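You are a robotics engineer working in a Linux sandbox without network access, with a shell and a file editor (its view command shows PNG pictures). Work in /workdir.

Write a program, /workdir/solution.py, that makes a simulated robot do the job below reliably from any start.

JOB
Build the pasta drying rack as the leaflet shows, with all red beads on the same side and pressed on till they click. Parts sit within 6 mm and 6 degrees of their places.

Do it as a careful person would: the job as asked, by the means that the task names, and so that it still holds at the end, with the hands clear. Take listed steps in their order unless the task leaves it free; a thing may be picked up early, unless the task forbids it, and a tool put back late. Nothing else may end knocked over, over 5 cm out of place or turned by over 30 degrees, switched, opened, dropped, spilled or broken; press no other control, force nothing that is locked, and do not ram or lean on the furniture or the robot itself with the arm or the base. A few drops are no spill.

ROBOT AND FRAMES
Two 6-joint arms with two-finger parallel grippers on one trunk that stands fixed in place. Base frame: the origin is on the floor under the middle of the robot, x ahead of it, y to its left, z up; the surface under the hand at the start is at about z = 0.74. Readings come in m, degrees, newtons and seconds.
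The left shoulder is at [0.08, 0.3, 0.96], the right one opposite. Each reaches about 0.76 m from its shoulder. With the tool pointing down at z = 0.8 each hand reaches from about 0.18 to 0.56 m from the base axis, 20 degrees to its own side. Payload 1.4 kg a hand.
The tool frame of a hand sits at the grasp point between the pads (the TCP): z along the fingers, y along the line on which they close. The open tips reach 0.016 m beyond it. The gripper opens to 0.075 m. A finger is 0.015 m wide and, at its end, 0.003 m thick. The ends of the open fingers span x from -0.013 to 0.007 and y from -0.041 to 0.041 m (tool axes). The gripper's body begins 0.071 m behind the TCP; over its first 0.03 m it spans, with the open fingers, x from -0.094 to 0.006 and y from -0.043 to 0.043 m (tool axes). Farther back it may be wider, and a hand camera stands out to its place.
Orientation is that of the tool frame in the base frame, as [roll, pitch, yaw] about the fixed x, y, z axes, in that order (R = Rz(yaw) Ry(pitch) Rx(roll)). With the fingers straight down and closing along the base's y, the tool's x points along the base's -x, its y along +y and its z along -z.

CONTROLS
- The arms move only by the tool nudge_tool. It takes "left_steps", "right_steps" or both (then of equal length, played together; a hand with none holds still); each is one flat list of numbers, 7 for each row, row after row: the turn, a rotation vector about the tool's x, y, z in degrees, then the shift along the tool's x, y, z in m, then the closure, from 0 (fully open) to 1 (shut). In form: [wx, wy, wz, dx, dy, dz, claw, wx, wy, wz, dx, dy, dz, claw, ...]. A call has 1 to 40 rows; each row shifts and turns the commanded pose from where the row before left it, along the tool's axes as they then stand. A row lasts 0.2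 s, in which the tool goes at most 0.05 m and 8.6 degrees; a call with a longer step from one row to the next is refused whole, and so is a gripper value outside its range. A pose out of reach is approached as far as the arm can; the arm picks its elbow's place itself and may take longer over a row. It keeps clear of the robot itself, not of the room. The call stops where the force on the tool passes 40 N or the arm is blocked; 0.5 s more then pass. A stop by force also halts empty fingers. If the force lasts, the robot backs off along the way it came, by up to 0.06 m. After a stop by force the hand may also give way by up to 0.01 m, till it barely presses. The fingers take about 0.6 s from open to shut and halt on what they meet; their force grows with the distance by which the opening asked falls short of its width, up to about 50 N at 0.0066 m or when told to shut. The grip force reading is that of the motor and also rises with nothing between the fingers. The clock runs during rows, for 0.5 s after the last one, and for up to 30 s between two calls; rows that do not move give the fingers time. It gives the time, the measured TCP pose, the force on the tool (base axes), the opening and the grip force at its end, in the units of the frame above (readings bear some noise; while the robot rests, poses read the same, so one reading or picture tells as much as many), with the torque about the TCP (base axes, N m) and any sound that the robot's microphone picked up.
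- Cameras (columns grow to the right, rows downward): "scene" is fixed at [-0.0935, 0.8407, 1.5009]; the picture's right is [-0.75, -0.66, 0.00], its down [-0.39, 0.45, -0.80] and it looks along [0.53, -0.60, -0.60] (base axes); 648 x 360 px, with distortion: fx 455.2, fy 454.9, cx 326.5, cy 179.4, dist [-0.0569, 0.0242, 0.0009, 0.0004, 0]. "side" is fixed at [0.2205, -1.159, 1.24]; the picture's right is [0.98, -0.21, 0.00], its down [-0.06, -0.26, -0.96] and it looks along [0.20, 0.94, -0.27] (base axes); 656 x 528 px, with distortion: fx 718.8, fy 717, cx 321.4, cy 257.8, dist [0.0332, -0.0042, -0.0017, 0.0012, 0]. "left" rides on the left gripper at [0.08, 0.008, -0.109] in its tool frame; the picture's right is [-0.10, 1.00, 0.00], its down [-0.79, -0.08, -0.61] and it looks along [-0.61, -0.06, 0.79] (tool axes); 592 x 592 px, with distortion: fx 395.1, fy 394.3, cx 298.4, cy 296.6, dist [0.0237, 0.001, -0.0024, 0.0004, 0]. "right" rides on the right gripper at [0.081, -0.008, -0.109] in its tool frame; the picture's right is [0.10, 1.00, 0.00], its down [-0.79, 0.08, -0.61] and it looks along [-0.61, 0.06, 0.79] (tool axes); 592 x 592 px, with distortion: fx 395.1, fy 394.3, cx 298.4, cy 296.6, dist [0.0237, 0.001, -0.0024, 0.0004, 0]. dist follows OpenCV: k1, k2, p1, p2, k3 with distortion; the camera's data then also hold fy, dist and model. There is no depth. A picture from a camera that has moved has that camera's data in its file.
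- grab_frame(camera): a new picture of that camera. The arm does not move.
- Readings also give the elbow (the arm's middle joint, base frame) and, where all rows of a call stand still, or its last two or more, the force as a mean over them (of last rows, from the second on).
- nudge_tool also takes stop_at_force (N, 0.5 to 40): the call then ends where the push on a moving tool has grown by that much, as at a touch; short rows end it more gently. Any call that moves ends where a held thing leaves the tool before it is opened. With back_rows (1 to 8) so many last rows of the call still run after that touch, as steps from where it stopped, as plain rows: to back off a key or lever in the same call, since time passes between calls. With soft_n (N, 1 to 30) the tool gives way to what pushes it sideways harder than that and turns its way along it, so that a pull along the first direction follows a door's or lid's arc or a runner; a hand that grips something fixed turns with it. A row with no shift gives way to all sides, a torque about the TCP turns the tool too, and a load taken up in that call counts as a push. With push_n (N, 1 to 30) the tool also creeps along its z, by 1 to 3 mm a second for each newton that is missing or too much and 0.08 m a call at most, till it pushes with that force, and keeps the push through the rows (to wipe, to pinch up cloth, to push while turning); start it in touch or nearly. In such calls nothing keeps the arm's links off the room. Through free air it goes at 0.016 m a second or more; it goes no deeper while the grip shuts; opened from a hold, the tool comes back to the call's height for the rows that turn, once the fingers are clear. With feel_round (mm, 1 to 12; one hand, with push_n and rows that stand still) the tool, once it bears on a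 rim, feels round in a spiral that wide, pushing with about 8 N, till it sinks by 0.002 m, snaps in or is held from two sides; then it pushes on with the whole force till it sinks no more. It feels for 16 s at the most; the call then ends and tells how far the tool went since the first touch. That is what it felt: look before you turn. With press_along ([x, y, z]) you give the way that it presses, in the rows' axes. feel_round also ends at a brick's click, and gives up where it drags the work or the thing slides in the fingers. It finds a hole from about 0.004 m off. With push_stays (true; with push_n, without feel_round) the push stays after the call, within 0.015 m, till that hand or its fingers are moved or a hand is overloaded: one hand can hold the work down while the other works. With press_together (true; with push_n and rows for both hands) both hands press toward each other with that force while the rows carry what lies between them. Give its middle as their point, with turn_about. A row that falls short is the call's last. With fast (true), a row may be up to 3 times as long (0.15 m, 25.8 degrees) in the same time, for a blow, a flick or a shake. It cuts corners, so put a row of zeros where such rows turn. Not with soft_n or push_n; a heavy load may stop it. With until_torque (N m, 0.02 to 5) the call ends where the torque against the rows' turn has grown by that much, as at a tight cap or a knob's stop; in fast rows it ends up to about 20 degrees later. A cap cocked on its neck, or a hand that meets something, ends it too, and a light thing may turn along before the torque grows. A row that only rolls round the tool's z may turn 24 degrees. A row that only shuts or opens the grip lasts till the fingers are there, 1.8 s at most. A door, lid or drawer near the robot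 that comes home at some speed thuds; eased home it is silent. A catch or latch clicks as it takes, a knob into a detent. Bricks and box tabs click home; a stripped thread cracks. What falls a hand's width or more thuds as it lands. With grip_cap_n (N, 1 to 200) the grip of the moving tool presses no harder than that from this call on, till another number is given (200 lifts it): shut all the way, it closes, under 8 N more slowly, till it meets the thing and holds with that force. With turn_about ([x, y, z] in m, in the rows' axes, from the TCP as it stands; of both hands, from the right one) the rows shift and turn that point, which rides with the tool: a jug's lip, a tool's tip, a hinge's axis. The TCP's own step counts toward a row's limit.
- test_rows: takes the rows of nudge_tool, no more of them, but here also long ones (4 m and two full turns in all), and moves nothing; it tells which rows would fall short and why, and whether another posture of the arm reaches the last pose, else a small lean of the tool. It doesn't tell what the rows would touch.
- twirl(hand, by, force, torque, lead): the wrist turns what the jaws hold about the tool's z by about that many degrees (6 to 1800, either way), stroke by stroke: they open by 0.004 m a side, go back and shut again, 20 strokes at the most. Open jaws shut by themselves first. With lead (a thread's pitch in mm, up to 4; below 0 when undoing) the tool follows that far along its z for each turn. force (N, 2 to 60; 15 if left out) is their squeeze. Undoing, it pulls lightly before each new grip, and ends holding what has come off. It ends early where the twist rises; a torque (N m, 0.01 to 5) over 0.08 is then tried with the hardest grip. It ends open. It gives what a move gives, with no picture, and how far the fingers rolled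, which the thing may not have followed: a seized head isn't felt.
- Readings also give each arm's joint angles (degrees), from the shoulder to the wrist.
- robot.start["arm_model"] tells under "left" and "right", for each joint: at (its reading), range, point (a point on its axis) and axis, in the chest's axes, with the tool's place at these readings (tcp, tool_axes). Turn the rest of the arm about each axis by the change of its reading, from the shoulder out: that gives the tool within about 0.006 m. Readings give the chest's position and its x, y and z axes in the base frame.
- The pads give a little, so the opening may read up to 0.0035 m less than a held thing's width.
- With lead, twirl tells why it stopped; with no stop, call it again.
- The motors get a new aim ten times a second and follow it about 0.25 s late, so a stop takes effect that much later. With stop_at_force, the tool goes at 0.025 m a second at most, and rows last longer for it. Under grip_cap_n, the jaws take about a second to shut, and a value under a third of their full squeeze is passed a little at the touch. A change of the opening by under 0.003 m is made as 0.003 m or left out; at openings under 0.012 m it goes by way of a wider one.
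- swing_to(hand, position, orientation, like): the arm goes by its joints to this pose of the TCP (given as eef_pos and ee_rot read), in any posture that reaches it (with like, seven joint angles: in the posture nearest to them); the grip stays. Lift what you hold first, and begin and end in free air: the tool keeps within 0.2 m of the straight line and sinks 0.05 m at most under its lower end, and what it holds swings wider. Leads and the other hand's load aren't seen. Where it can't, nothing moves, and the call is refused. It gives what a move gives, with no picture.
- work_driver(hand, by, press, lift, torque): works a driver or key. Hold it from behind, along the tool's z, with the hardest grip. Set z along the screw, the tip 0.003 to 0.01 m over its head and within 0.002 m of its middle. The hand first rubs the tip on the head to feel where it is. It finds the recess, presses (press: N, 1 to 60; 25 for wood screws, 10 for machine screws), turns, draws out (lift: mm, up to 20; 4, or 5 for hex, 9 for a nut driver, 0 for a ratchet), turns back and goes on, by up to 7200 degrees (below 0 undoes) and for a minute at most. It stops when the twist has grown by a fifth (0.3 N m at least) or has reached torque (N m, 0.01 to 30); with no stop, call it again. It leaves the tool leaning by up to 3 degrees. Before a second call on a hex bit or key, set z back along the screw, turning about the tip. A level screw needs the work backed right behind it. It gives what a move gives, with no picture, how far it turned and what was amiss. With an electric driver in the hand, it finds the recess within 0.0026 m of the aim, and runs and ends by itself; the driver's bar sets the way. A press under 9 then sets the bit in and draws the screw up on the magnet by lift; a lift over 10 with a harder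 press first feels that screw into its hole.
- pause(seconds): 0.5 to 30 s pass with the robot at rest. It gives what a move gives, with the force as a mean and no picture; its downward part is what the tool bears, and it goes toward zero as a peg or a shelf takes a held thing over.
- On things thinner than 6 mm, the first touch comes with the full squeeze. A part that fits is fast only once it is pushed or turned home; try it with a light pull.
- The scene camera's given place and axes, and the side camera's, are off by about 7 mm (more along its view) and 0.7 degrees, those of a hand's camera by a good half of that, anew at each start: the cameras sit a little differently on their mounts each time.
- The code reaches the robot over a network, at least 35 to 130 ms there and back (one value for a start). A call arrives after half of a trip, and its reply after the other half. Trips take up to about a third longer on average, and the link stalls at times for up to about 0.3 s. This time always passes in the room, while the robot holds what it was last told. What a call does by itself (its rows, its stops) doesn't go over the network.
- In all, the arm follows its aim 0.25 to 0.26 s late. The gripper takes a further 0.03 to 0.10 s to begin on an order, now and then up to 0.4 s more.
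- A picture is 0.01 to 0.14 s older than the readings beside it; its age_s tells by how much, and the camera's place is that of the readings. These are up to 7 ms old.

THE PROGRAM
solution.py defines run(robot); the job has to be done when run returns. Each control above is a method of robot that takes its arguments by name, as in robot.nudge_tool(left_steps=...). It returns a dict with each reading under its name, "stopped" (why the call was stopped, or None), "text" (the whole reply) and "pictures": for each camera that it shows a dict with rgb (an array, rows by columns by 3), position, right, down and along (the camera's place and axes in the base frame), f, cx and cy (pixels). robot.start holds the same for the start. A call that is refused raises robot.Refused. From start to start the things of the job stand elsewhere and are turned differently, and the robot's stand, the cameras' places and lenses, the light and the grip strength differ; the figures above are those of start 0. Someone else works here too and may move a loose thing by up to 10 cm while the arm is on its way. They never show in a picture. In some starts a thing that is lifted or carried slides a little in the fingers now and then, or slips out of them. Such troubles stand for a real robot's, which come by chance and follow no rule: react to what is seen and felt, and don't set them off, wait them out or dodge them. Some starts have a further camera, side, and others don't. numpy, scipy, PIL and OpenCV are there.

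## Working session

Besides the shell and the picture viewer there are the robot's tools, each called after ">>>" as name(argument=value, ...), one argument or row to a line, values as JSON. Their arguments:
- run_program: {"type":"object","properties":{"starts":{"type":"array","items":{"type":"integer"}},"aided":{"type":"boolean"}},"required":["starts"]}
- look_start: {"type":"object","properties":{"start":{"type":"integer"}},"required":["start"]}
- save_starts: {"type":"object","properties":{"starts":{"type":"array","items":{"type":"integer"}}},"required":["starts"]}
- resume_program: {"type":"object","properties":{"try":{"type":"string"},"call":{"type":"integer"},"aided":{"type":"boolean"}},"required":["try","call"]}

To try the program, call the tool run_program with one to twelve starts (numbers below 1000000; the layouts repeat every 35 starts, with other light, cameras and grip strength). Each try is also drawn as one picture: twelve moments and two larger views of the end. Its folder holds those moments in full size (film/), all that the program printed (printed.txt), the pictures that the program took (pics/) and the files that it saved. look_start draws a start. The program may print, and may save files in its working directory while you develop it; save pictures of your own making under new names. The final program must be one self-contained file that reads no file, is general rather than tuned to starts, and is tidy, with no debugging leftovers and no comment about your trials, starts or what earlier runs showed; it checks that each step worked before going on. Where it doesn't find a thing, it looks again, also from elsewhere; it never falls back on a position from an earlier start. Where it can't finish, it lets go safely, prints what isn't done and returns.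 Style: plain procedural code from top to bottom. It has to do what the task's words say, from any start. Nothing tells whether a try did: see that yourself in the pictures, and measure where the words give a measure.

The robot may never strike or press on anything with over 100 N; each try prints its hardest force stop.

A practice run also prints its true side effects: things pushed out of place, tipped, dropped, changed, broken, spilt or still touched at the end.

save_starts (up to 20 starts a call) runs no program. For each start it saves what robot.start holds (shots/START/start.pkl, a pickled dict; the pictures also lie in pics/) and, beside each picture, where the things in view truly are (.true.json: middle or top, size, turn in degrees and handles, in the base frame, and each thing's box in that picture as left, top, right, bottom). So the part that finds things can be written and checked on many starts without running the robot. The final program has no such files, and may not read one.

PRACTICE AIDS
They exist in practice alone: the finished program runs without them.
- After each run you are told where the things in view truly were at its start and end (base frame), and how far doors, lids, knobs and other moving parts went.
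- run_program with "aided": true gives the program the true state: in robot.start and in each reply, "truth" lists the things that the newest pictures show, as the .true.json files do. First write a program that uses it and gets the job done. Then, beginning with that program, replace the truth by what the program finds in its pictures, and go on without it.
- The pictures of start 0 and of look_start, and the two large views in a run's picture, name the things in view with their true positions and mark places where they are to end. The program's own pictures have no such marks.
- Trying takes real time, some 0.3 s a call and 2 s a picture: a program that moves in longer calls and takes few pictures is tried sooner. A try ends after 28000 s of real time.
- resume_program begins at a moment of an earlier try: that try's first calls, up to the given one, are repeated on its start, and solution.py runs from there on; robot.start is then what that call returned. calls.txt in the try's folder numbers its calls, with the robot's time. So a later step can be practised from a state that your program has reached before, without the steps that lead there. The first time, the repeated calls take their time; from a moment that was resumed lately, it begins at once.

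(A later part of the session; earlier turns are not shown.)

```bash
cd /workdir && cat src/a_geometry.py src/b_arms.py src/c_belief.py
```

```text
"""Builds the pasta drying rack: foot, uprights, tray, rods, beads.

A Kalman filter holds the poses of all things together with the errors of the arms and cameras.
It is fed by fitting the edges of the things' shapes to pictures. Lengths are in m, joint angles in
degrees, poses are 4 x 4 matrices, and twists are (shift, turn in rad).
"""
import itertools
import math

import cv2
import numpy as np
from scipy.spatial import ConvexHull
from scipy.spatial.transform import Rotation

MM = 0.001
DEG = math.pi / 180
TABLE = 0.74
HANDS = ('left', 'right')
OTHER = {'left': 'right', 'right': 'left'}

state = {}      # robot, last reply, covariance, random numbers
arms = {}       # per hand: readings, command, estimated errors
frames = {}     # per thing and camera: parent, pose in the parent, place in the covariance, shape


class Failed(Exception):
    """A step did not work."""


class NoWay(Failed):
    """An arm cannot get to a place; nothing has moved."""


class Unseen(Failed):
    """A thing is not where it was."""

    def __init__(self, name):
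        super().__init__('the %s is not seen where it should be' % name)
        self.name = name


# ---------------------------------------------------------------- geometry

def shift(x, y, z):
    return np.array([[1, 0, 0, x], [0, 1, 0, y], [0, 0, 1, z], [0, 0, 0, 1.0]])


def rot_x(angle):
    c, s = math.cos(angle * DEG), math.sin(angle * DEG)
    return np.array([[1, 0, 0, 0], [0, c, -s, 0], [0, s, c, 0], [0, 0, 0, 1]])


def rot_y(angle):
    c, s = math.cos(angle * DEG), math.sin(angle * DEG)
    return np.array([[c, 0, s, 0], [0, 1, 0, 0], [-s, 0, c, 0], [0, 0, 0, 1]])


def rot_z(angle):
    c, s = math.cos(angle * DEG), math.sin(angle * DEG)
    return np.array([[c, -s, 0, 0], [s, c, 0, 0], [0, 0, 1, 0], [0, 0, 0, 1]])


def pose(rotation, position):
    out = np.eye(4)
    out[:3, :3], out[:3, 3] = rotation, position
    return out


def inverse(T):
    return pose(T[:3, :3].T, -T[:3, :3].T @ T[:3, 3])


def apply(T, points):
    return np.asarray(points) @ T[:3, :3].T + T[:3, 3]


def length(v):
    return np.linalg.norm(v, axis=-1)


def unit(v):
    return np.asarray(v) / (length(v)[..., None] + 1e-12)


def from_twist(twist):
    return pose(cv2.Rodrigues(np.array(twist[3:], float))[0], twist[:3])


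def twist_of(T):
    return np.r_[T[:3, 3], Rotation.from_matrix(T[:3, :3]).as_rotvec()]


def adjoint(T):
    """Turns a twist in the frame T into one in the frame that T is given in."""
    x, y, z = T[:3, 3]
    out = np.zeros((6, 6))
    out[:3, :3] = out[3:, 3:] = T[:3, :3]
    out[:3, 3:] = np.array([[0, -z, y], [z, 0, -x], [-y, x, 0]]) @ T[:3, :3]
    return out


def spread(mm, degrees):
    """Six tolerances or deviations, from one or three in mm and one or three in degrees."""
    return np.r_[np.ones(3) * mm * MM, np.ones(3) * degrees * DEG]


def heading(T):
    return math.atan2(T[1, 0], T[0, 0]) / DEG


def on_table(x, y, yaw, height=0.0):
    return shift(x, y, TABLE + height) @ rot_z(yaw)


DOWN = rot_y(180)


# ---------------------------------------------------------------- the arms' kinematics

SHOULDER = {'left': shift(0.06, 0.3, 0.96), 'right': shift(0.06, -0.3, 0.96)}
FLANGE = shift(0.1663, 0, -0.044) @ rot_y(90)
LIMITS = np.array([[-148, -88, 2, -88, -88, -118], [148, 118, 175, 88, 88, 118]])
MASSES = ((1, 1.47, (0, 0, 0.132)), (2, 0.98, (0.122, 0, 0.03)), (3, 0.87, (0.066, 0, 0)), (5, 0.7, (0.075, 0, 0)))
STIFFNESS = np.array([80, 80, 80, 11, 11, 11]) * DEG        # N m per degree
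BACKLASH = np.array([0.2, 0, 0, 0, 0.09, 0.09])


def mount(hand, as_read):
    return SHOULDER[hand] if as_read else frames[hand + ' mount']['pose']


def links(hand, q, as_read=False):
    """Frames of the joints (base, shoulder, elbow, wrist pitch, wrist yaw, roll) and of the tool."""
    out = [mount(hand, as_read) @ rot_z(q[0])]
    out.append(out[-1] @ shift(0.02, 0, 0) @ rot_y(q[1]))
    out.append(out[-1] @ shift(0, 0, 0.264) @ rot_y(q[2] - 90))
    out.append(out[-1] @ shift(0.245, 0, 0.06) @ rot_y(q[3]))
    out.append(out[-1] @ shift(0.074, 0, 0) @ rot_z(q[4]))
    out.append(out[-1] @ rot_x(q[5]))
    out.append(out[-1] @ FLANGE)
    return np.array(out)


def tool_at(hand, q, as_read=False):
    return links(hand, q, as_read)[6]


def screws(chain):
    """The twist of each joint, as columns."""
    axes = chain[np.arange(6), :3, [2, 1, 1, 1, 2, 0]]
    return np.vstack([np.cross(chain[:6, :3, 3], axes).T, axes.T])


def joints_for(hand, T, as_read=False):
    """Joint angles for a tool pose, and how far they are from any limit (degrees, or mm of reach)."""
    last = inverse(mount(hand, as_read)) @ T @ inverse(FLANGE)
    base = math.atan2(last[1, 3], last[0, 3]) / DEG
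    last = rot_z(-base) @ last
    yaw = math.asin(np.clip(last[1, 0], -1, 1)) / DEG
    pitch = math.atan2(-last[2, 0], last[0, 0])
    roll = math.atan2(-last[1, 2], last[1, 1]) / DEG
    x, z = last[0, 3] - 0.02 - 0.074 * math.cos(pitch), last[2, 3] + 0.074 * math.sin(pitch)
    upper, fore = 0.264, math.hypot(0.245, 0.06)
    bend = math.acos(np.clip((x * x + z * z - upper ** 2 - fore ** 2) / (2 * upper * fore), -1, 1))
    shoulder = (math.atan2(x, z) - math.atan2(fore * math.sin(bend), upper + fore * math.cos(bend))) / DEG
    elbow = (bend + math.atan2(0.06, 0.245)) / DEG
    q = np.array([base, shoulder, elbow, (pitch / DEG - shoulder - elbow + 270) % 360 - 180, yaw, roll])
    return q, min((q - LIMITS[0]).min(), (LIMITS[1] - q).min(), (upper + fore - math.hypot(x, z)) / MM)


def read_pose(reply, hand):
    return pose(Rotation.from_euler('xyz', reply[hand + '_ee_rot'], degrees=True).as_matrix(), reply[hand + '_eef_pos'])


def read_joints(reply, hand):
    """Joint angles, made finer than they are read by also using the tool's and the elbow's places."""
    a, side = reply[hand + '_joint angles'], 1 if hand == 'right' else -1
    q = np.array([side * a[0], a[1], a[3], a[4], side * (90 - a[5]), side * a[6]])
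    chain = links(hand, q, True)
    twists, scale = screws(chain), spread(0.1, 0.04)
    tool = adjoint(inverse(chain[6])) @ twists / scale[:, None]
    elbow = (adjoint(shift(*-chain[2, :3, 3])) @ twists)[:3] * [1, 1, 0, 0, 0, 0] / scale[0]
    misses = np.r_[twist_of(inverse(chain[6]) @ read_pose(reply, hand)) / scale,
                   (reply[hand + '_elbow'] - chain[2, :3, 3]) / scale[0], np.zeros(6)]
    return q + np.linalg.lstsq(np.vstack([tool, elbow, np.eye(6) / scale[3]]), misses, rcond=None)[0] / DEG


def torques(hand, q):
    """Joint torques from the arm's own weight, and from the load on the tool."""
    chain = links(hand, q)
    twists, own = screws(chain), np.zeros(6)
    for joint, mass, middle in MASSES:
        x, y, _ = apply(chain[joint], middle)
        own[:joint + 1] += twists[:, :joint + 1].T @ [0, 0, -1, -y, x, 0] * mass * 9.81
    point, force = arms[hand]['load']
    return own, twists.T @ np.r_[force, np.cross(apply(chain[6], point), force)]


def error_terms(hand, q):
    """How the joints' true angles depend on the arm's errors: offsets, passing errors, flex."""
    torque = sum(torques(hand, q))
    return np.c_[np.eye(6), np.eye(6), torque * [1, 1, 1, 0, 0, 0], torque * [0, 0, 0, 1, 1, 1]]


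def joint_errors(hand, q):
    return error_terms(hand, q) @ arms[hand]['errors'] + arms[hand]['slack']


def true_joints(hand):
    return arms[hand]['q'] + joint_errors(hand, arms[hand]['q'])


# ---------------------------------------------------------------- the belief about arms, cameras and things

PASSING = np.array([0.1, 0.05, 0.05, 0.1, 0.15, 0.1])      # deviation of the joints' passing errors


def grow_belief(deviations):
    """Makes room for more unknowns and tells where they are."""
    count = len(state['cov'])
    place = slice(count, count + len(deviations))
    state['cov'] = np.pad(state['cov'], (0, len(deviations)))
    state['cov'][place, place] = np.diag(np.square(deviations))
    return place


def put(name, parent, T, deviations, shape=None):
    """Sets a frame's pose in its parent (a frame, a hand or None) and forgets what was known of it."""
    if name not in frames:
        frames[name] = {'place': grow_belief(deviations), 'shape': shape}
    frames[name].update(parent=parent, pose=T, lost=False)
    state['cov'][frames[name]['place']] = state['cov'][:, frames[name]['place']] = 0
    set_play(name, deviations)
    loosen(name, 1)


def set_play(name, deviations, about=np.eye(4)):
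    """Tells how a frame may move in its parent, in the axes of a frame given in its own."""
    frames[name]['play'] = adjoint(about) * deviations


def loosen(name, times):
    """Allows for a frame having moved by so many times its play."""
    place, moves = frames[name]['place'], frames[name]['play'] * times
    state['cov'][place, place] += moves @ moves.T


def linearised(name):
    """The pose of a frame or hand in the base frame, and its twist as a function of the unknowns."""
    if name is None or name in HANDS:
        J = np.zeros((6, len(state['cov'])))
        if name is None:
            return np.eye(4), J
        chain = links(name, true_joints(name))
        J[:, arms[name]['place']] = screws(chain) @ error_terms(name, arms[name]['q']) * DEG
        return chain[6], J + linearised(name + ' mount')[1]
    T, J = linearised(frames[name]['parent'])
    T = T @ frames[name]['pose']
    J[:, frames[name]['place']] += adjoint(T)
    return T, J


def where(name):
    if name is None:
        return np.eye(4)
    if name in HANDS:
        return tool_at(name, true_joints(name))
    return where(frames[name]['parent']) @ frames[name]['pose']


def relative(name, other):
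    """The pose of a frame in another, and its twist in its own axes as a function of the unknowns."""
    (T, J), (U, K) = linearised(name), linearised(other)
    return inverse(U) @ T, adjoint(inverse(T)) @ (J - K)


def doubt(name, other, point=np.eye(4)):
    """Deviations of a frame fixed on one thing, relative to another thing."""
    H = adjoint(inverse(point)) @ relative(name, other)[1]
    return np.sqrt(np.diag(H @ state['cov'] @ H.T))


def attach(name, parent):
    """Lets a frame ride on another parent from now on."""
    T, H = relative(name, parent)
    change = np.eye(len(state['cov']))
    change[frames[name]['place']] = H
    state['cov'] = change @ state['cov'] @ change.T
    frames[name].update(parent=parent, pose=T)


def correct(step):
    for arm in arms.values():
        arm['errors'] = arm['errors'] + step[arm['place']]
    for frame in frames.values():
        frame['pose'] = frame['pose'] @ from_twist(step[frame['place']])


def insist(name, other, T, deviations, point=np.eye(4)):
    """Takes in that a frame fixed on a thing lies at T in another thing, within so much."""
    now, H = relative(name, other)
    miss = -twist_of(inverse(T) @ now @ point)
    H = adjoint(inverse(point)) @ H
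    turn = (inverse(T) @ now @ point)[:3, :3]
    H = np.vstack([turn @ H[:3], turn @ H[3:]])
    gain = state['cov'] @ H.T @ np.linalg.inv(H @ state['cov'] @ H.T + np.diag(np.square(deviations)))
    correct(gain @ miss)
    state['cov'] = state['cov'] - gain @ H @ state['cov']


def snapshot():
    return state['cov'].copy(), *({name: dict(entry) for name, entry in table.items()} for table in (arms, frames))


def restore(saved):
    state['cov'] = saved[0].copy()
    for table, entries in zip((arms, frames), saved[1:]):
        table.clear()
        table.update({name: dict(entry) for name, entry in entries.items()})


def carrier(name):
    """The hand that a frame rides on, or None."""
    while name is not None and name not in HANDS:
        name = frames[name]['parent']
    return name


def held(hand):
    return next((name for name in things() if frames[name]['parent'] == hand), None)


def in_hand(names):
    return next((name for name in names if carrier(name)), None)


def family(name):
    """A frame and all that ride on it."""
    return [name] + [part for child, frame in frames.items() if frame['parent'] == name for part in family(child)]


def lineage(name):
    """A frame and those that it rides on, the lowest first."""
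    return [] if name is None or name in HANDS else lineage(frames[name]['parent']) + [name]


def things():
    return [name for name, frame in frames.items() if frame['shape'] and not frame['lost']]


def posture():
    return {hand: (arm['q'], arm['slack'], arm['width']) for hand, arm in arms.items()}


def set_posture(new):
    """Tells the belief where the arms are, or were for a picture. Joints that moved have new passing errors."""
    for hand, arm in arms.items():
        moved = abs(new[hand][0] - arm['q'])
        arm['q'], arm['slack'], arm['width'] = new[hand]
        keep = np.exp(-np.maximum(moved - 0.04, 0) / [0.5, 3, 3, 3, 1.5, 1.5] - 0.01)
        passing = np.arange(6, 12) + arm['place'].start
        arm['errors'] = arm['errors'] * np.r_[np.ones(6), keep, 1, 1]
        state['cov'][passing] *= keep[:, None]
        state['cov'][:, passing] *= keep
        state['cov'][passing, passing] += (1 - keep ** 2) * PASSING ** 2


def take_readings(reply):
    """Takes in a reply. A joint's backlash lies behind its last move, which after a long sweep its command shows."""
    state['reply'], new = reply, {}
    for hand, arm in arms.items():
        q = read_joints(reply, hand)
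        pull = joints_for(hand, arm['command'], True)[0] - q
        slack = np.where(arm.pop('swept', 0), -BACKLASH * np.clip(pull / 0.15, -1, 1), arm['slack'] - (q - arm['q']))
        new[hand] = q, slack.clip(-BACKLASH, BACKLASH), reply[hand + '_width']
    set_posture(new)


def begin(robot):
    start = robot.start
    arms.clear()
    frames.clear()
    state.update(robot=robot, reply=start, cov=np.zeros((0, 0)), random=np.random.default_rng(0), lenses={}, heard='')
    for hand in HANDS:
        arms[hand] = {'q': read_joints(start, hand), 'command': read_pose(start, hand), 'closure': 0.0,
                      'width': start[hand + '_width'], 'slack': np.zeros(6), 'load': (np.zeros(3), np.zeros(3)),
                      'errors': np.r_[np.zeros(12), 0.03, 0.15], 'trim': np.zeros(6), 'extra': np.zeros((2, 6)),
                      'place': grow_belief(np.r_[0.45, 0.15, 0.15, 2.3, 2.3, 2.3, PASSING, 0.01, 0.25])}
        put(hand + ' mount', None, SHOULDER[hand], spread([1.6, 1.6, 1], [0.17, 0.17, 0]))
        # The readings are zeroed in the home posture: there the offsets turn the tool but don't shift it.
        home = shift(0.4, SHOULDER[hand][1, 3], 0.88)
        shifts = (adjoint(inverse(home)) @ screws(links(hand, joints_for(hand, home @ DOWN)[0])))[:3] * DEG
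        change = np.eye(len(state['cov']))
        change[frames[hand + ' mount']['place'], arms[hand]['place']][:3, :6] = -shifts
        state['cov'] = change @ state['cov'] @ change.T
    for camera, picture in start['pictures'].items():
        u, _, v = np.linalg.svd(np.column_stack([picture['right'], picture['down'], picture['along']]))
        T = pose(u @ v, picture['position'])
        state['lenses'][camera] = {key: picture[key] for key in ('f', 'cx', 'cy')}
        state['lenses'][camera].update(fy=picture.get('fy', picture['f']), dist=picture.get('dist', np.zeros(5)),
                                       size=picture['rgb'].shape[1::-1])
        if camera in HANDS:
            put(camera + ' camera', camera, inverse(read_pose(start, camera)) @ T, spread([2.9, 2.9, 6], 0.33))
        else:
            put(camera + ' camera', None, T, spread([7, 7, 12], 0.7))
```

```bash
cd /workdir && cat src/d_shapes.py src/e_room.py src/g_motion.py src/h_travel.py
```

```text
# ---------------------------------------------------------------- shapes (given in mm)
# A shape is a list of parts. A part has edges (two ends, the normals of two faces, whether it is a
# crease) and, if it is a solid, the planes of its convex hull and a block around it.

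def solid(corners, is_round=False, crease=60):
    corners = np.array(corners, float) * MM
    hull, edges = ConvexHull(corners), []
    for face, ends in enumerate(hull.simplices):
        for skip, neighbour in enumerate(hull.neighbors[face]):
            a, b = hull.equations[face, :3], hull.equations[neighbour, :3]
            if neighbour > face and a @ b < 1 - 1e-7:
                edges.append(np.r_[corners[np.delete(ends, skip)].ravel(), a, b, a @ b < math.cos(crease * DEG)])
    low, high = corners.min(0), corners.max(0)
    return {'edges': np.array(edges), 'planes': np.unique(hull.equations.round(7), axis=0),
            'middle': (low + high) / 2, 'half': (high - low) / 2, 'round': is_round}


def slab(x, y, levels):
    """A solid with a rectangular section around x, y; levels are (z, half length, half width)."""
    return solid([(x + i * a, y + j * b, z) for z, a, b in levels for i in (-1, 1) for j in (-1, 1)])


def block(x, y, half_x, half_y, low, high):
    return slab(x, y, [(low, half_x, half_y), (high, half_x, half_y)])


def circle(x, radius, y=0, z=0):
    return [(x, y + radius * math.cos(a), z + radius * math.sin(a)) for a in np.arange(24) * math.pi / 12]


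def turned(profile):
    """A solid turned about the x axis; the profile is a list of (x, radius)."""
    return solid([point for x, radius in profile for point in circle(x, radius)], True, 50)


def rim(corners, normal):
    """A closed line on a face, such as the mouth of a hole."""
    corners = np.array(corners, float) * MM
    return {'edges': np.array([np.r_[a, b, normal, normal, 1] for a, b in zip(corners, np.roll(corners, -1, 0))])}


def rectangle(x, half_x, half_y, z):
    return rim([(x + i * half_x, j * half_y, z) for i, j in ((1, 1), (1, -1), (-1, -1), (-1, 1))], [0, 0, 1])


SOCKET, SOCKET_TOP, PLATE_TOP = 105, 52, 18
HOLES, HOLE_HEIGHT, BAR_HALF = (-100, -60, -20, 20, 60, 100), 215, 8
ROD_TIP, HEAD_HALF, BEAD_HALF = 250, 10, 10.5

FOOT = [slab(0, 0, [(0, 134.3, 73.7), (16.8, 134.3, 73.7), (PLATE_TOP, 133.1, 72.5)])]
FOOT += [block(x, 0, 19.3, 26.2, PLATE_TOP, SOCKET_TOP) for x in (-SOCKET, SOCKET)]
FOOT += [rectangle(x, 10, 16.7, SOCKET_TOP) for x in (-SOCKET, SOCKET)]
UPRIGHT = [block(0, 0, 7.8, 14.8, 0, 200.2), block(0, 0, BAR_HALF, 118, 200.2, 229.8)]
UPRIGHT += [rim(circle(side * BAR_HALF, 6.5, y, HOLE_HEIGHT), [side, 0, 0]) for y in HOLES for side in (-1, 1)]
ROD = [turned([(-HEAD_HALF, 6.8), (-5.5, 11.4), (9.3, 11.4), (HEAD_HALF, 10.7)]),
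       turned([(HEAD_HALF, 5.9), (ROD_TIP - 1.2, 5.9), (ROD_TIP - 0.2, 4.9)])]
BEAD = [turned([(-10.3, 7), (-5.6, 11.4), (9.9, 11.4), (BEAD_HALF, 10.8)]), rim(circle(10, 6.2), [1, 0, 0])]
TRAY = [dict(block(0, 0, 78, 55, 0, 18), edges=np.zeros((0, 13))),
        rim([(math.copysign(72, math.cos(a)) + 6 * math.cos(a), math.copysign(49, math.sin(a)) + 6 * math.sin(a), 18)
             for a in np.add.outer(np.arange(4) * 90, [1, 30, 60, 89]).ravel() * DEG], [0, 0, 1])]
HOLDER = [block(0, 0, 61.8, 59.7, 0, 11.5)] + [block(x, 0, 16.8, 23.6, 11.5, 36) for x in (-32, 32)]
CRADLE = [block(0, 0, 90.5, 120.5, 0, 4)] + [block(x, 0, 6, 120.5, 4, 20) for x in (-80, 80)]
STRIP = [block(0, 0, 160, 18, 0, 5)] + [block(0, y, 156, 2, 5, 8) for y in (-10, 10)]
LEAFLET = [block(0.5, 0, 0.5, 209.5, 2, 301), dict(block(90, 0, 89, 209.5, 2, 200), edges=np.zeros((0, 13)))]

FINGER = ((16, -6, 3), (7, -11, 4), (0, -15, 6), (-10, -23, 9), (-20, -31, 13), (-30, -40, 16), (-40, -50, 20),
          (-48, -66, 23), (-56, -94, 26), (-71, -94, 26))       # z, least x and thickness, in the tool's frame
HAND_BODY = [block(-44, 0, 52, 46, -110, -67), block(-44, 0, 33, 33, -200, -110)]
FINGERS = {side: [solid([(x, side * y, z) for z, least, thick in levels for x in (least - 2, 8) for y in (-1, thick + 2)])
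                  for levels in (FINGER[:7], FINGER[6:])] for side in (-1, 1)}


def solids(shape):
    return [part for part in shape if 'planes' in part]


# ---------------------------------------------------------------- keeping clear of things

ROOM = [block(500, 0, 1500, 1500, 0, 740), block(0, 0, 160, 440, 835, 900), block(-50, 0, 50, 50, 900, 1700)]


def hand_balls(width):
    """Balls (x, y, z, radius) that fill the gripper and its camera, in the tool's frame."""
    balls = [(x, side * (width / 2 / MM + y), z, 1) for z, least, thick in FINGER for side in (-1, 1)
             for x in np.linspace(least, 6, min((6 - least) // 7 + 1, 6)) for y in ((1, thick - 1) if z <= 0 else (1.5,))]
    balls += [(x, y, z, 12) for x in np.linspace(-84, -4, 5) for y in np.linspace(-33, 33, 4) for z in (-79, -95)]
    balls += [(-44, 0, z, 33) for z in range(-110, -210, -20)]
    balls += [(x, 0, -125, 9) for x in range(0, 80, 15)] + [(88, 0, -120, 23)]
    return np.array(balls) * MM


def moved_balls(T, balls):
    return np.c_[apply(T, balls[:, :3]), balls[:, 3]]


def shape_balls(shape):
    balls = []
    for part in solids(shape):
        radius = part['half'].min()
        axes = [np.linspace(radius - half, half - radius, int((half - radius) / 0.008 + 1.7)) for half in part['half']]
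        balls += [np.r_[part['middle'] + point, radius] for point in itertools.product(*axes)]
    return np.array(balls)


def tool_balls(hand, width=None):
    """Balls of the gripper and of what it holds."""
    balls = [hand_balls(arms[hand]['width'] if width is None else width)]
    for name in things():
        if carrier(name) == hand:
            balls.append(moved_balls(inverse(where(hand)) @ where(name), shape_balls(frames[name]['shape'])))
    return np.vstack(balls)


def link_balls(chain):
    shoulder, elbow, wrist = chain[1:4, :3, 3]
    balls = [np.r_[apply(chain[3], [0.074, 0, 0.065]), 0.04], np.r_[wrist, 0.042]]
    balls += [np.r_[elbow + (wrist - elbow) * share, 0.045] for share in np.linspace(0, 0.85, 7)]
    return np.array(balls + [np.r_[shoulder + (elbow - shoulder) * share, 0.05] for share in (0.5, 0.75)])


def arm_balls(hand, q, tool):
    chain = links(hand, q)
    return np.vstack([moved_balls(chain[6], tool), link_balls(chain)])


def obstacles(hand, ignore=(), other=True):
    """Blocks of all that the hand must not touch, and the balls of the other arm."""
    placed = [(np.eye(4), part) for part in ROOM]
    for name in things():
        if carrier(name) != hand and name not in ignore:
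            placed += [(where(name), part) for part in solids(frames[name]['shape'])]
    second = OTHER[hand]
    return {'into': np.array([inverse(T @ shift(*part['middle'])) for T, part in placed]),
            'half': np.array([part['half'] for _, part in placed]),
            'round': np.array([part['round'] for _, part in placed]),
            'arm': arm_balls(second, true_joints(second), hand_balls(arms[second]['width']))[::-2] if other else None}


def gaps(balls, around):
    """How far each ball is from the blocks."""
    local = balls[:, :3] @ around['into'][:, :3, :3].transpose(0, 2, 1) + around['into'][:, None, :3, 3]
    local[around['round'], :, 1] = length(local[around['round'], :, 1:])
    local[around['round'], :, 2] = 0
    outside = abs(local) - around['half'][:, None]
    return (length(outside.clip(0)) + outside.max(2).clip(None, 0)).min(0) - balls[:, 3]


def between_arms(mine, theirs):
    return (length(mine[::-2, None, :3] - theirs[:, :3]) - mine[::-2, 3:] - theirs[:, 3]).min() - 0.02


def clearance(balls, around):
    gap = gaps(balls, around).min()
    return gap if around['arm'] is None else min(gap, between_arms(balls, around['arm']))


# ---------------------------------------------------------------- moving against the joints' friction

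KICK = np.array([2.4, 2.0, 1.7, 1.35, 1.5, 1.45])           # pulse that just moves a joint, in lags
KICK_GAIN = np.array([0.25, 0.55, 0.42, 0.35, 0.33, 0.36])  # step for each degree of pulse beyond that
KICK_NOISE = np.array([0.12, 0.3, 0.15, 0.1, 0.07, 0.05])
LARGEST_KICK = 0.7


def friction(hand, q):
    """The command that leaves the joints free of strain at q, and by how much they trail a moving one."""
    own, load = torques(hand, q)
    lag = np.array([0.33, 0.33, 0.3, 0.75, 0.8, 0.7]) + np.array([0.108] * 3 + [0.2] * 3) * abs(own + load)
    return q - load / STIFFNESS - [0, 0.12, 0.12, 0, 0, 0] + arms[hand]['trim'], lag


def send(commands, fast=False):
    """Plays lists of commanded joint angles, one list for each hand that is to move."""
    swept = {hand: arms[hand].pop('swept', 0) for hand in commands}
    for first in range(0, max(map(len, commands.values())), 40):
        steps = {}
        for hand, path in commands.items():
            arm, rows = arms[hand], []
            arm['swept'] = swept[hand]
            for q in path[first:first + 40]:
                step = twist_of(inverse(arm['command']) @ tool_at(hand, q, True))
                step /= max(1, max(length(step[:3]) / 0.049, length(step[3:]) / 0.148) / (3 if fast else 1))
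                turn, move = (step[3:] / DEG).round(2), step[:3].round(4)
                arm['command'] = arm['command'] @ from_twist(np.r_[move, turn * DEG])
                rows += turn.tolist() + move.tolist() + [float(arm['closure'])]
            steps[hand + '_steps'] = rows
        take_readings(state['robot'].nudge_tool(fast=fast, **steps))
        state['heard'] += ''.join(line for line in state['reply']['text'].splitlines() if line.startswith('heard'))
        if state['reply']['stopped']:
            reason = state['reply']['stopped']
            for hand in commands:
                reset_command(hand)
            raise Failed('the arm was stopped: ' + reason)


def reset_command(hand):
    """Sets the commanded pose to the present one."""
    reply = state['reply']
    arms[hand]['command'] = read_pose(reply, hand)
    try:
        take_readings(state['robot'].swing_to(hand=hand, position=list(reply[hand + '_eef_pos']),
                                              orientation=list(reply[hand + '_ee_rot'])))
    except state['robot'].Refused:
        pass


def leading(hand, path):
    """The commands for a list of true joint angles, each ahead by the joint's lag and backlash."""
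    arm, commands, last, lead = arms[hand], [], true_joints(hand), np.zeros(6)
    slack = arm['slack']
    for q in path:
        lead = np.clip(lead + (q - last) / 0.1, -1, 1)
        slack = np.clip(slack - BACKLASH * (q - last) / 0.1, -BACKLASH, BACKLASH)
        rest, lag = friction(hand, q - joint_errors(hand, q - joint_errors(hand, q)) + arm['slack'] - slack)
        commands.append(rest + lead * lag)
        last = q
    arm['swept'] = np.ptp([true_joints(hand)] + path, axis=0) > 0.6
    return commands + commands[-1:] * 2


def glide(hand, path):
    send({hand: leading(hand, path)})


def in_steps(hand, corners, metres=0.035, degrees=5.0):
    """Joint angles along straight lines between the corners, in steps that begin and end gently."""
    path = []
    for a, b in zip(corners, corners[1:]):
        reach = abs(b - a) @ [0.5, 0.45, 0.35, 0.2, 0.15, 0.05] * DEG
        count = int(max(reach / metres, length(b - a) / degrees)) + 2
        even = np.arange(1, count + 1) / count
        path += [a + (b - a) * share for share in even - np.sin(2 * np.pi * even) / 20]
    return path


def straight(hand, start, goal, metres):
    """Joint angles along a straight line of the tool, and their least room to the limits."""
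    step = twist_of(inverse(start) @ goal)
    count = int(max(length(step[:3]), length(step[3:]) * 0.25) / metres) + 1
    found = [joints_for(hand, start @ from_twist(step * (i + 1) / count)) for i in range(count)]
    return [q for q, _ in found], min(room for _, room in found)


def slide(hand, goal, metres=0.01):
    """Moves the tool on a straight line, by so much in each row."""
    path, room = straight(hand, where(hand), goal, metres)
    if room < 0.5:
        raise NoWay('a place is out of reach')
    glide(hand, path)


def best_joint_steps(effect, miss):
    """The joint steps that leave the least miss, allowing for how unsure each joint's step is."""
    noise, best = length(effect.T), (np.inf, None)
    for used in itertools.product((False, True), repeat=6):
        used, steps = np.array(used), np.zeros(6)
        if used.any():
            part = effect[:, used]
            steps[used] = np.linalg.solve(part.T @ part + np.diag((0.05 * noise[used]) ** 2 + 0.05), part.T @ miss)
            unsure = np.hypot(KICK_NOISE, np.minimum(0.3 * abs(steps), 0.15)) * noise * used
            rest = abs(effect @ steps - miss)
            cost = np.sum(rest ** 2 + 100 * (rest - 0.7).clip(0) ** 2) + np.sum(unsure ** 2)
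            if cost < best[0]:
                best = cost, steps
    return best[1]


def kick(hand, steps):
    """Moves joints by small steps: a short pulse for the finest, a held command for the others."""
    arm = arms[hand]
    before = arm['q']
    rest, lag = friction(hand, before)
    pulsed = (steps != 0) & (abs(steps) < LARGEST_KICK)
    way = (steps > 0).astype(int), np.arange(6)
    held = np.where(pulsed, rest, rest + steps + np.sign(steps) * lag)
    peak = np.where(pulsed, rest + np.sign(steps) * (KICK * lag + arm['extra'][way]) + steps / KICK_GAIN, held)
    send({hand: [held, peak, held]}, fast=True)
    short = (steps - (arm['q'] - before)) * (steps != 0)
    arm['trim'] = np.clip(arm['trim'] + short * np.where(pulsed, 0.1 / KICK_GAIN, 0.4), -lag, lag)
    arm['extra'][way] = np.clip(arm['extra'][way] + 0.25 * short * np.sign(steps) * pulsed / KICK_GAIN, -0.5 * lag, 0.8 * lag)


def settle(hand, goal, tolerance, point=np.eye(4), tries=12, blend=np.eye(6)):
    """Brings a frame fixed on the tool to a goal, within a tolerance on the blended miss in that frame's axes."""
    weights = blend / tolerance[:, None]
    for left in range(tries, -1, -1):
        chain = links(hand, true_joints(hand))
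        back = inverse(chain[6] @ point)
        miss = weights @ twist_of(back @ goal)
        if abs(miss).max() < 1 or not left:
            return abs(miss).max() < 1
        kick(hand, best_joint_steps(weights @ adjoint(back) @ screws(chain) * DEG, miss))


def set_fingers(hand, width):
    """Opens or shuts the fingers to a width, with the arm at rest."""
    arms[hand]['closure'] = float(np.clip(1 - width / 0.075, 0, 1))
    send({hand: [friction(hand, arms[hand]['q'])[0]] * 5})


# ---------------------------------------------------------------- finding ways and viewpoints

LEVERS = np.array([0.55, 0.55, 0.45, 0.3, 0.25, 0.15]) * DEG
PARK = {'left': np.array([50, -25, 110, 70, 0, 0.0]), 'right': np.array([-50, -25, 110, 70, 0, 0.0])}


def find_way(hand, start, goal, room_at, margin):
    """Corners of a way in joint space that keeps a margin, less near its ends. None if there is none."""
    ends = [(q, room_at(q) - 0.002) for q in (start, goal)]

    def free_until(a, b):
        total, gone = length((b - a) * LEVERS) + 1e-9, 0.0
        while True:
            q = a + (b - a) * min(1, gone / total)
            spare = room_at(q) - min([margin] + [room + 0.2 * length((q - end) * LEVERS) for end, room in ends])
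            if spare < 0 or gone >= total:
                return 1.0 if spare >= 0 else max(0, gone - 0.03) / total
            gone += max(0.008, spare * 0.8)

    random, trees, way = state['random'], [[[start]], [[goal]]], [start, goal]
    for attempt in range(500 if free_until(start, goal) < 1 else 0):
        aim, size = start if random.random() < 0.5 else goal, random.choice([6, 15, 30])
        if random.random() < 0.5:
            aim = joints_for(hand, shift(*(random.normal(size=3) + [-0.5, 0, 0.3]) * size * 0.004) @ tool_at(hand, aim))[0]
        else:
            aim = aim + random.normal(size=6) * size
        aim, reached = aim.clip(LIMITS[0] + [50, 20, 20, 5, 5, 5], LIMITS[1] - [50, 20, 15, 5, 5, 5]), []
        for tree in trees[::1 if attempt % 2 else -1]:
            branch = min(tree, key=lambda nodes: length((nodes[-1] - aim) * LEVERS))
            share = free_until(branch[-1], aim)
            aim = branch[-1] + (aim - branch[-1]) * share
            tree.append(branch + [aim])
            reached.append(share)
        way = trees[0][-1] + trees[1][-1][-2::-1] if reached[1] == 1 else None
        if way:
            break
    for _ in range(40 if way and len(way) > 2 else 0):
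        i, j = sorted(random.choice(len(way) - 1, 2, replace=False)) if len(way) > 2 else (0, 0)
        a, b = (way[k] + (way[k + 1] - way[k]) * random.choice([0, random.random(), 1]) for k in (i, j))
        if j > i and free_until(a, b) == 1:
            way = way[:i + 1] + [a, b] + way[j + 1:]
            way = [q for k, q in enumerate(way) if k == 0 or length(q - way[k - 1]) > 0.01]
    return way


def travel(hand, goal, margin=0.03):
    """Takes the arm to these true joint angles through free air."""
    tool, around = tool_balls(hand), obstacles(hand)
    arms[hand]['trim'] = np.zeros(6)
    for room in (margin, margin * 0.6, margin * 0.3):
        way = find_way(hand, true_joints(hand), goal, lambda q: clearance(arm_balls(hand, q, tool), around), room)
        if way:
            return glide(hand, in_steps(hand, way))
    raise NoWay('there is no free way for the %s arm' % hand)
```

```bash
cd /workdir && cat src/k_handling.py src/p_beads.py src/q_job.py
```

```text
# ---------------------------------------------------------------- taking and leaving things

BACK = shift(0, 0, -0.06)
WEIGHTS = {'upright': ((0, 0, 0.16), 1.3), 'tray': ((0, 0, 0), 0.8), 'rod': ((0.11, 0, 0), 0.22)}


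def raised(T, height):
    return shift(0, 0, height) @ T


def choose(options, width, ignore=(), most=np.inf):
    """Of options (cost, hand, tool poses, plan), the plan that best keeps the arm from its limits and from things."""
    around, fingers, rated = {hand: obstacles(hand, ignore, False) for hand in HANDS}, hand_balls(width), []
    for cost, hand, poses, plan in options:
        found = list(itertools.takewhile(lambda entry: entry[1] > 2, (joints_for(hand, T) for T in poses)))
        if len(found) == len(poses):
            rated.append((cost + sum(math.exp(-room / 7) for _, room in found), hand, poses, [q for q, _ in found], plan))
    least, best = most, None
    for cost, hand, poses, postures, plan in sorted(rated, key=lambda entry: entry[0]):
        for T, q in zip(poses, postures):
            if cost < least:
                balls = arm_balls(hand, q, fingers)
                # The farther a part is from the fingertips, the less exactly its place is known.
                room = (gaps(balls, around[hand]) / (0.002 + 0.06 * length(balls[:, :3] - T[:3, 3]).clip(0, 0.2))).min()
                cost += 2 * math.exp(-2 * room) if room > 0 else np.inf
        if cost < least:
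            least, best = cost, plan
    log('choose', round(least, 2), len(rated))
    if best is None:
        raise NoWay('no arm can do it from there')
    return best


def park(hand):
    arms[hand]['closure'] = 1.0
    travel(hand, PARK[hand])


def go(hand, T, then=()):
    """Takes the tool to a pose, from where it will go on to others. An idle arm that is in the way is parked."""
    other, tool = OTHER[hand], tool_balls(hand)
    q, room = joints_for(hand, T)
    if room < 0.5:
        raise NoWay('a place is out of reach')
    if not held(other):
        theirs = obstacles(hand)['arm']
        if min(between_arms(arm_balls(hand, joints_for(hand, U)[0], tool), theirs) for U in (T, *then)) < 0.03:
            park(other)
    try:
        travel(hand, q)
    except NoWay:
        if held(other):
            raise
        park(other)
        travel(hand, q)


def watch(hands, *names):
    """Looks with the hands' cameras, and makes sure that each thing is seen."""
    seen = look(hands, names)
    for name in names:
        if name not in seen:
            raise Unseen(name)


def approach(hand, name, grip, opening, tolerance, back=BACK):
    """Brings the open fingers round a thing; grip is the tool's pose in the thing's frame."""
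    near = grip @ shift(*back[:3, 3] * 0.47)
    arms[hand]['closure'] = 1 - opening / 0.075
    go(hand, where(name) @ grip @ back, [where(name) @ grip])
    watch([hand], name)
    arms[hand]['way out'] = where(name) @ grip @ back
    slide(hand, where(name) @ near)
    watch([hand], name)
    settle(hand, where(name) @ near, tolerance * 2)
    slide(hand, where(name) @ grip, 0.006)
    settle(hand, where(name) @ grip, tolerance)
    watch([hand], name)
    if not settle(hand, where(name) @ grip, tolerance) and not settle(hand, where(name) @ grip, tolerance * 1.6):
        raise Failed('the fingers do not get round the ' + name)


def bear(hand, name):
    """Lets the arm allow for the weight of what it holds, or for none."""
    middle, weight = WEIGHTS.get(name and name.split()[0], ((0, 0, 0), 0))
    arms[hand]['load'] = apply(frames[name]['pose'] if name else np.eye(4), middle), np.array([0, 0, -weight])
    arms[hand]['trim'] = np.zeros(6)


def pinch(hand, name, width):
    set_fingers(hand, 0)
    arms[hand]['held width'] = arms[hand]['width']
    log('  width', arms[hand]['width'])
    if not width - 0.004 < arms[hand]['width'] < width + 0.003:
        raise Failed('the fingers missed the ' + name)


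def clasp(hand, name, grip, flat):
    """Lets a thing that the fingers have pinched ride on the hand."""
    frames[name]['taken from'] = frames[name]['parent'], frames[name]['pose']
    set_play(name, spread([0.7, 1, 0.7], [1.5, 1, 1.5]), grip)
    loosen(name, 1)
    attach(name, hand)
    insist(name, hand, np.eye(4), spread([50, 0.2, 50], [0.2 if flat else 50, 50, 0.2 if flat else 50]), grip)
    set_play(name, spread([2, 0.3, 2], [0.7, 3, 0.7]), grip)
    bear(hand, name)
    arms[hand]['way out'] = None


def let_go(hand, name, parent, opening, way_out):
    attach(name, parent)
    bear(hand, None)
    arms[hand]['way out'] = way_out
    set_fingers(hand, opening)


def withdraw(hand):
    """Takes a hand back out of the tight place that it is in, if any."""
    if arms[hand].get('way out') is not None:
        slide(hand, arms[hand]['way out'])
        arms[hand]['way out'] = None


def holding(name, T):
    """The tool's pose that puts the held thing at T."""
    return T @ inverse(frames[name]['pose'])


def miss_of(name, T, point=np.eye(4)):
    """How far a frame on a thing is from T, in mm and degrees."""
    return twist_of(inverse(T) @ where(name) @ point) / spread(1, 1)


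def enter(hand, name, point, mouth, check):
    """Puts a frame on the held thing into the opening at mouth(), whose x axis leads in. Joints that start from
    rest jerk, so it takes a run-up. Runs that end short of the opening show how to correct the aim."""
    aim, gains = np.zeros(6), itertools.chain([0.9, 0.6, 0.5], itertools.repeat(0.35))

    def tool_for(depth):
        return holding(name, mouth() @ shift(depth * MM, 0, 0) @ from_twist((aim + aside) * spread(1, 1)) @ inverse(point))

    def run_to(depth):
        start, near = tool_for(-25), tool_for(-10)
        path = straight(hand, where(hand), start, 0.008)[0]
        glide(hand, path + path[-1:] + straight(hand, start, near, 0.005)[0] + straight(hand, near, tool_for(depth), 0.003)[0])

    def rehearse():
        run_to(-3)
        miss = miss_of(name, mouth() @ shift(-3 * MM, 0, 0), point)
        aim[:] = np.clip(aim - next(gains) * (miss - aside), [-5] * 3 + [-1] * 3, [5] * 3 + [1] * 3)

    def looked(pushed):
        check(pushed)
        return miss_of(name, mouth(), point)

    for attempt, (y, z) in enumerate(((0, 0), (0, 0), (0, 1.3), (0, -1.3), (1.3, 0), (-1.3, 0))):
        aside = np.array([0, y, z, 0, 0, 0])
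        for _ in range(1 if attempt else 3):
            rehearse()
        for _ in range(3):
            surprise = length((miss_of(name, mouth(), point) - looked(0))[1:3])
            log('  surprise', surprise.round(1))
            rehearse()
            if surprise < 0.8:
                break
        run_to(8)
        log('  pushed', miss_of(name, mouth(), point).round(1))
        miss = looked(1)
        log('  seen', miss.round(1), 'aim', aim.round(1))
        if 1 < miss[0] < 5 and length(miss[1:3]) < 1.5:
            slide(hand, tool_for(11), 0.003)
            miss = looked(1)
            log('  seen', miss.round(1))
        if miss[0] > 5 and length(miss[1:3]) < 2.5:
            return
    raise Failed('the %s does not go in' % name)


# ---------------------------------------------------------------- the beads

MOUTH = shift(BEAD_HALF * MM, 0, 0)
BEAD_DEPTH = 12         # how far a bead goes onto its rod
LONGEST_LEAD = 0.112    # a command farther from the tool than this would count as a blocked arm


def press_cost(hand, T, way):
    """How ill an arm presses this way with its tool at T: by how far it gives, and how near its limits it is commanded."""
    q = joints_for(hand, T)[0]
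    command = tool_at(hand, q + screws(links(hand, q)).T @ np.r_[way, np.cross(T[:3, 3], way)] * 22 / STIFFNESS)
    return length((command - T)[:3, 3]) * 20 + 2 * math.exp(-max(joints_for(hand, command)[1], -20) / 5)


def bead_place(rod, depth=BEAD_DEPTH):
    """The bead's pose so many mm onto a rod."""
    return where(rod) @ TIP @ rot_z(180) @ shift((depth - BEAD_HALF) * MM, 0, 0)


def capping(rod, grip):
    """Options for the left hand's spin about a rod, with a bead in this grip."""
    for spin in range(-30, 151, 15):
        poses = [bead_place(rod, depth) @ rot_x(spin) @ grip for depth in (4, -40)]
        yield press_cost('left', poses[0], -where(rod)[:3, 0]), 'left', poses, spin


def take_bead(rod):
    options, loose = [], [name for name in BEADS if frames[name]['parent'] not in RODS]
    for pitch, lean in itertools.product(range(10, 51, 5), (0, 8, 16)):
        sin, cos, depth = math.sin(pitch * DEG), math.cos(pitch * DEG), 6.3 - lean / 10      # the tips clear the rails
        grip = rot_x(lean) @ shift((3 - 16 * sin) * MM, 0, (16 * cos + 7 * sin - depth) * MM) @ rot_y(180 - pitch)
        for name, slope, (cost, hand, poses, _) in itertools.product(loose, (20, 55), capping(rod, grip)):
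            back = shift(*grip[:3, :3].T @ [-math.cos(slope * DEG), 0, math.sin(slope * DEG)] * 0.06)
            poses = [where(name) @ grip, where(name) @ grip @ back, raised(where(name), 0.015) @ grip] + poses
            options.append((cost + lean / 25 - where(name)[1, 3], hand, poses, (name, grip, back)))
    name, grip, back = choose(options, 0.033, ['strip'])
    approach('left', name, grip, 0.033, spread([0.9, 1, 0.9], [2, 2, 1.5]), back)
    pinch('left', name, 0.023)
    clasp('left', name, grip, False)
    slide('left', raised(where('left'), 0.015), 0.004)
    watch(['left'], name)
    return name


def press_on(rod):
    """Presses bead and rod together with a growing force till the bead clicks. Tells whether it did."""
    axis, forces = where(rod)[:3, 0], dict.fromkeys(HANDS, 0.0)
    start = {hand: tool_at(hand, arms[hand]['q'], True) for hand in HANDS}

    def gone(hand):
        return (tool_at(hand, arms[hand]['q'], True) - start[hand])[:3, 3]

    def command(hand, force):
        end, outward = (where(rod) @ TIP, axis) if hand == 'left' else (where(rod), -axis)
        arms[hand]['load'] = (inverse(where(hand)) @ end)[:3, 3], outward * force
        ahead = min(0, axis @ gone(hand)) if hand == 'left' else 0
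        return friction(hand, joints_for(hand, shift(*axis * ahead) @ start[hand], True)[0])[0]

    state['heard'] = ''
    try:
        for force in np.arange(3, 33, 1.5):
            for hand in HANDS:
                lead = length((tool_at(hand, command(hand, force), True) - start[hand])[:3, 3] - gone(hand))
                if lead < LONGEST_LEAD and force < forces[OTHER[hand]] + 9:
                    forces[hand] = force
            send({hand: [command(hand, forces[hand])] * 2 for hand in HANDS})
            if clicked() or max(forces.values()) < force or max(length(gone(hand)) for hand in HANDS) > 0.03:
                break
        log('press', clicked(), forces, *[(where(rod)[:3, :3].T @ gone(hand) / MM).round(1) for hand in HANDS])
        send({hand: [command(hand, forces[hand] * share) for share in np.linspace(1, 0, 8)] for hand in HANDS})
    finally:
        for hand in HANDS:
            bear(hand, None)
    return clicked()


def clicked():
    return 'click' in state['heard'] or 'snap' in state['heard']


def fit_bead(index):
    """Presses a bead onto a rod's tip, while the other hand holds the rod's head against it."""
    rod = rod_in(index)
    if not in_hand(BEADS):
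        push_back([index], 8)
    name = in_hand(BEADS) or take_bead(rod)
    spin = choose(capping(rod, inverse(frames[name]['pose'])), 0.033)

    def bead_at(depth):
        return bead_place(rod, depth) @ rot_x(spin)

    def check(pushed):
        loosen(name, 0.1 + 0.2 * pushed)
        shaken(0.3 + 0.7 * pushed)
        watch(HANDS[::-1], name, rod)

    go('left', holding(name, bead_at(-35)), [holding(name, bead_at(0))])
    approach('right', rod, head_grip(index), 0.032, spread([1.5, 0.8, 1.5], [1.5, 3, 1.5]))
    pinch('right', rod, 0.023)
    check(1)
    arms['left']['way out'] = holding(name, bead_at(-35))
    enter('left', name, MOUTH, lambda: bead_at(BEAD_HALF), check)
    if not press_on(rod):
        raise Failed('the %s does not click' % name)
    let_go('left', name, rod, 0.033, shift(*where(rod)[:3, 0] * 0.04) @ where('left'))
    put(name, rod, inverse(where(rod)) @ bead_place(rod), spread([1, 0.3, 0.3], [0, 0.5, 0.5]))
    set_fingers('right', 0.032)
    for hand in HANDS:
        withdraw(hand)
    check(1)
    log('bead', miss_of(name, bead_place(rod)).round(1), miss_of(rod, rod_place(index)).round(1))


# ---------------------------------------------------------------- the job

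def look_around(found):
    """Takes pictures from where the arms are, then from the lookouts, till found(pictures) holds."""
    pictures = [take_picture(camera) for camera in sorted(state['lenses'], key=lambda camera: camera != 'side')]
    if found(pictures):
        return True
    for count in range(0, 6, 2):
        for hand in HANDS:
            if not held(hand):
                for q in LOOKOUTS[hand][count:count + 2]:
                    travel(hand, np.array(q, float), 0.07)
                    pictures.append(take_picture(hand))
                park(hand)
                if found(pictures + [take_picture('scene')]):
                    return True
    return False


def find_dropped(name, pictures):
    parent, T = frames[name]['taken from']
    return best_guess(name, [(1, picture, T) for picture in pictures[-3:]],
                      lambda T: put(name, parent, T, spread([5, 5, 1], 3)), pictures, 100)


def recover(trouble):
    """Gets the hands out of where a step has left them, and finds out where things are now."""
    for hand in HANDS:
        name = held(hand)
        if name and frames[name].get('bars'):
            leave_rod(name)
        elif name and arms[hand]['width'] < arms[hand]['held width'] * 0.5:
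            log('DROPPED', name, where(name)[:3, 3])
            attach(name, None)
            frames[name]['lost'] = True
            bear(hand, None)
            checkpoint('dropped')
            slide(hand, raised(where(hand), 0.04))
            if not look_around(lambda pictures: find_dropped(name, pictures)):
                raise Failed('the %s was dropped' % name)
        elif not name and arms[hand].get('way out') is not None:
            set_fingers(hand, max(0.033, arms[hand]['width']))
        withdraw(hand)
    if isinstance(trouble, Unseen):
        lowest = lineage(trouble.name)[0]
        if not carrier(lowest) and not look_around(lambda pictures: find_near(lowest, pictures)):
            raise Failed('the %s is not found again' % lowest)


def attempt(step, *arguments):
    for left in (3, 2, 1, 0):
        try:
            return step(*arguments)
        except Failed as trouble:
            log('TROUBLE', trouble)
            checkpoint('trouble')
            if not left:
                raise
            recover(trouble)


def steps():
    return ([(survey,), (set_up_foot,), (fit_upright, -1), (fit_upright, 1), (place_tray,)]
            + [(step, index) for step in (fit_rod, fit_bead) for index in range(6)]
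            + [(push_back, range(6), 5)] + [(park, hand) for hand in HANDS])
```

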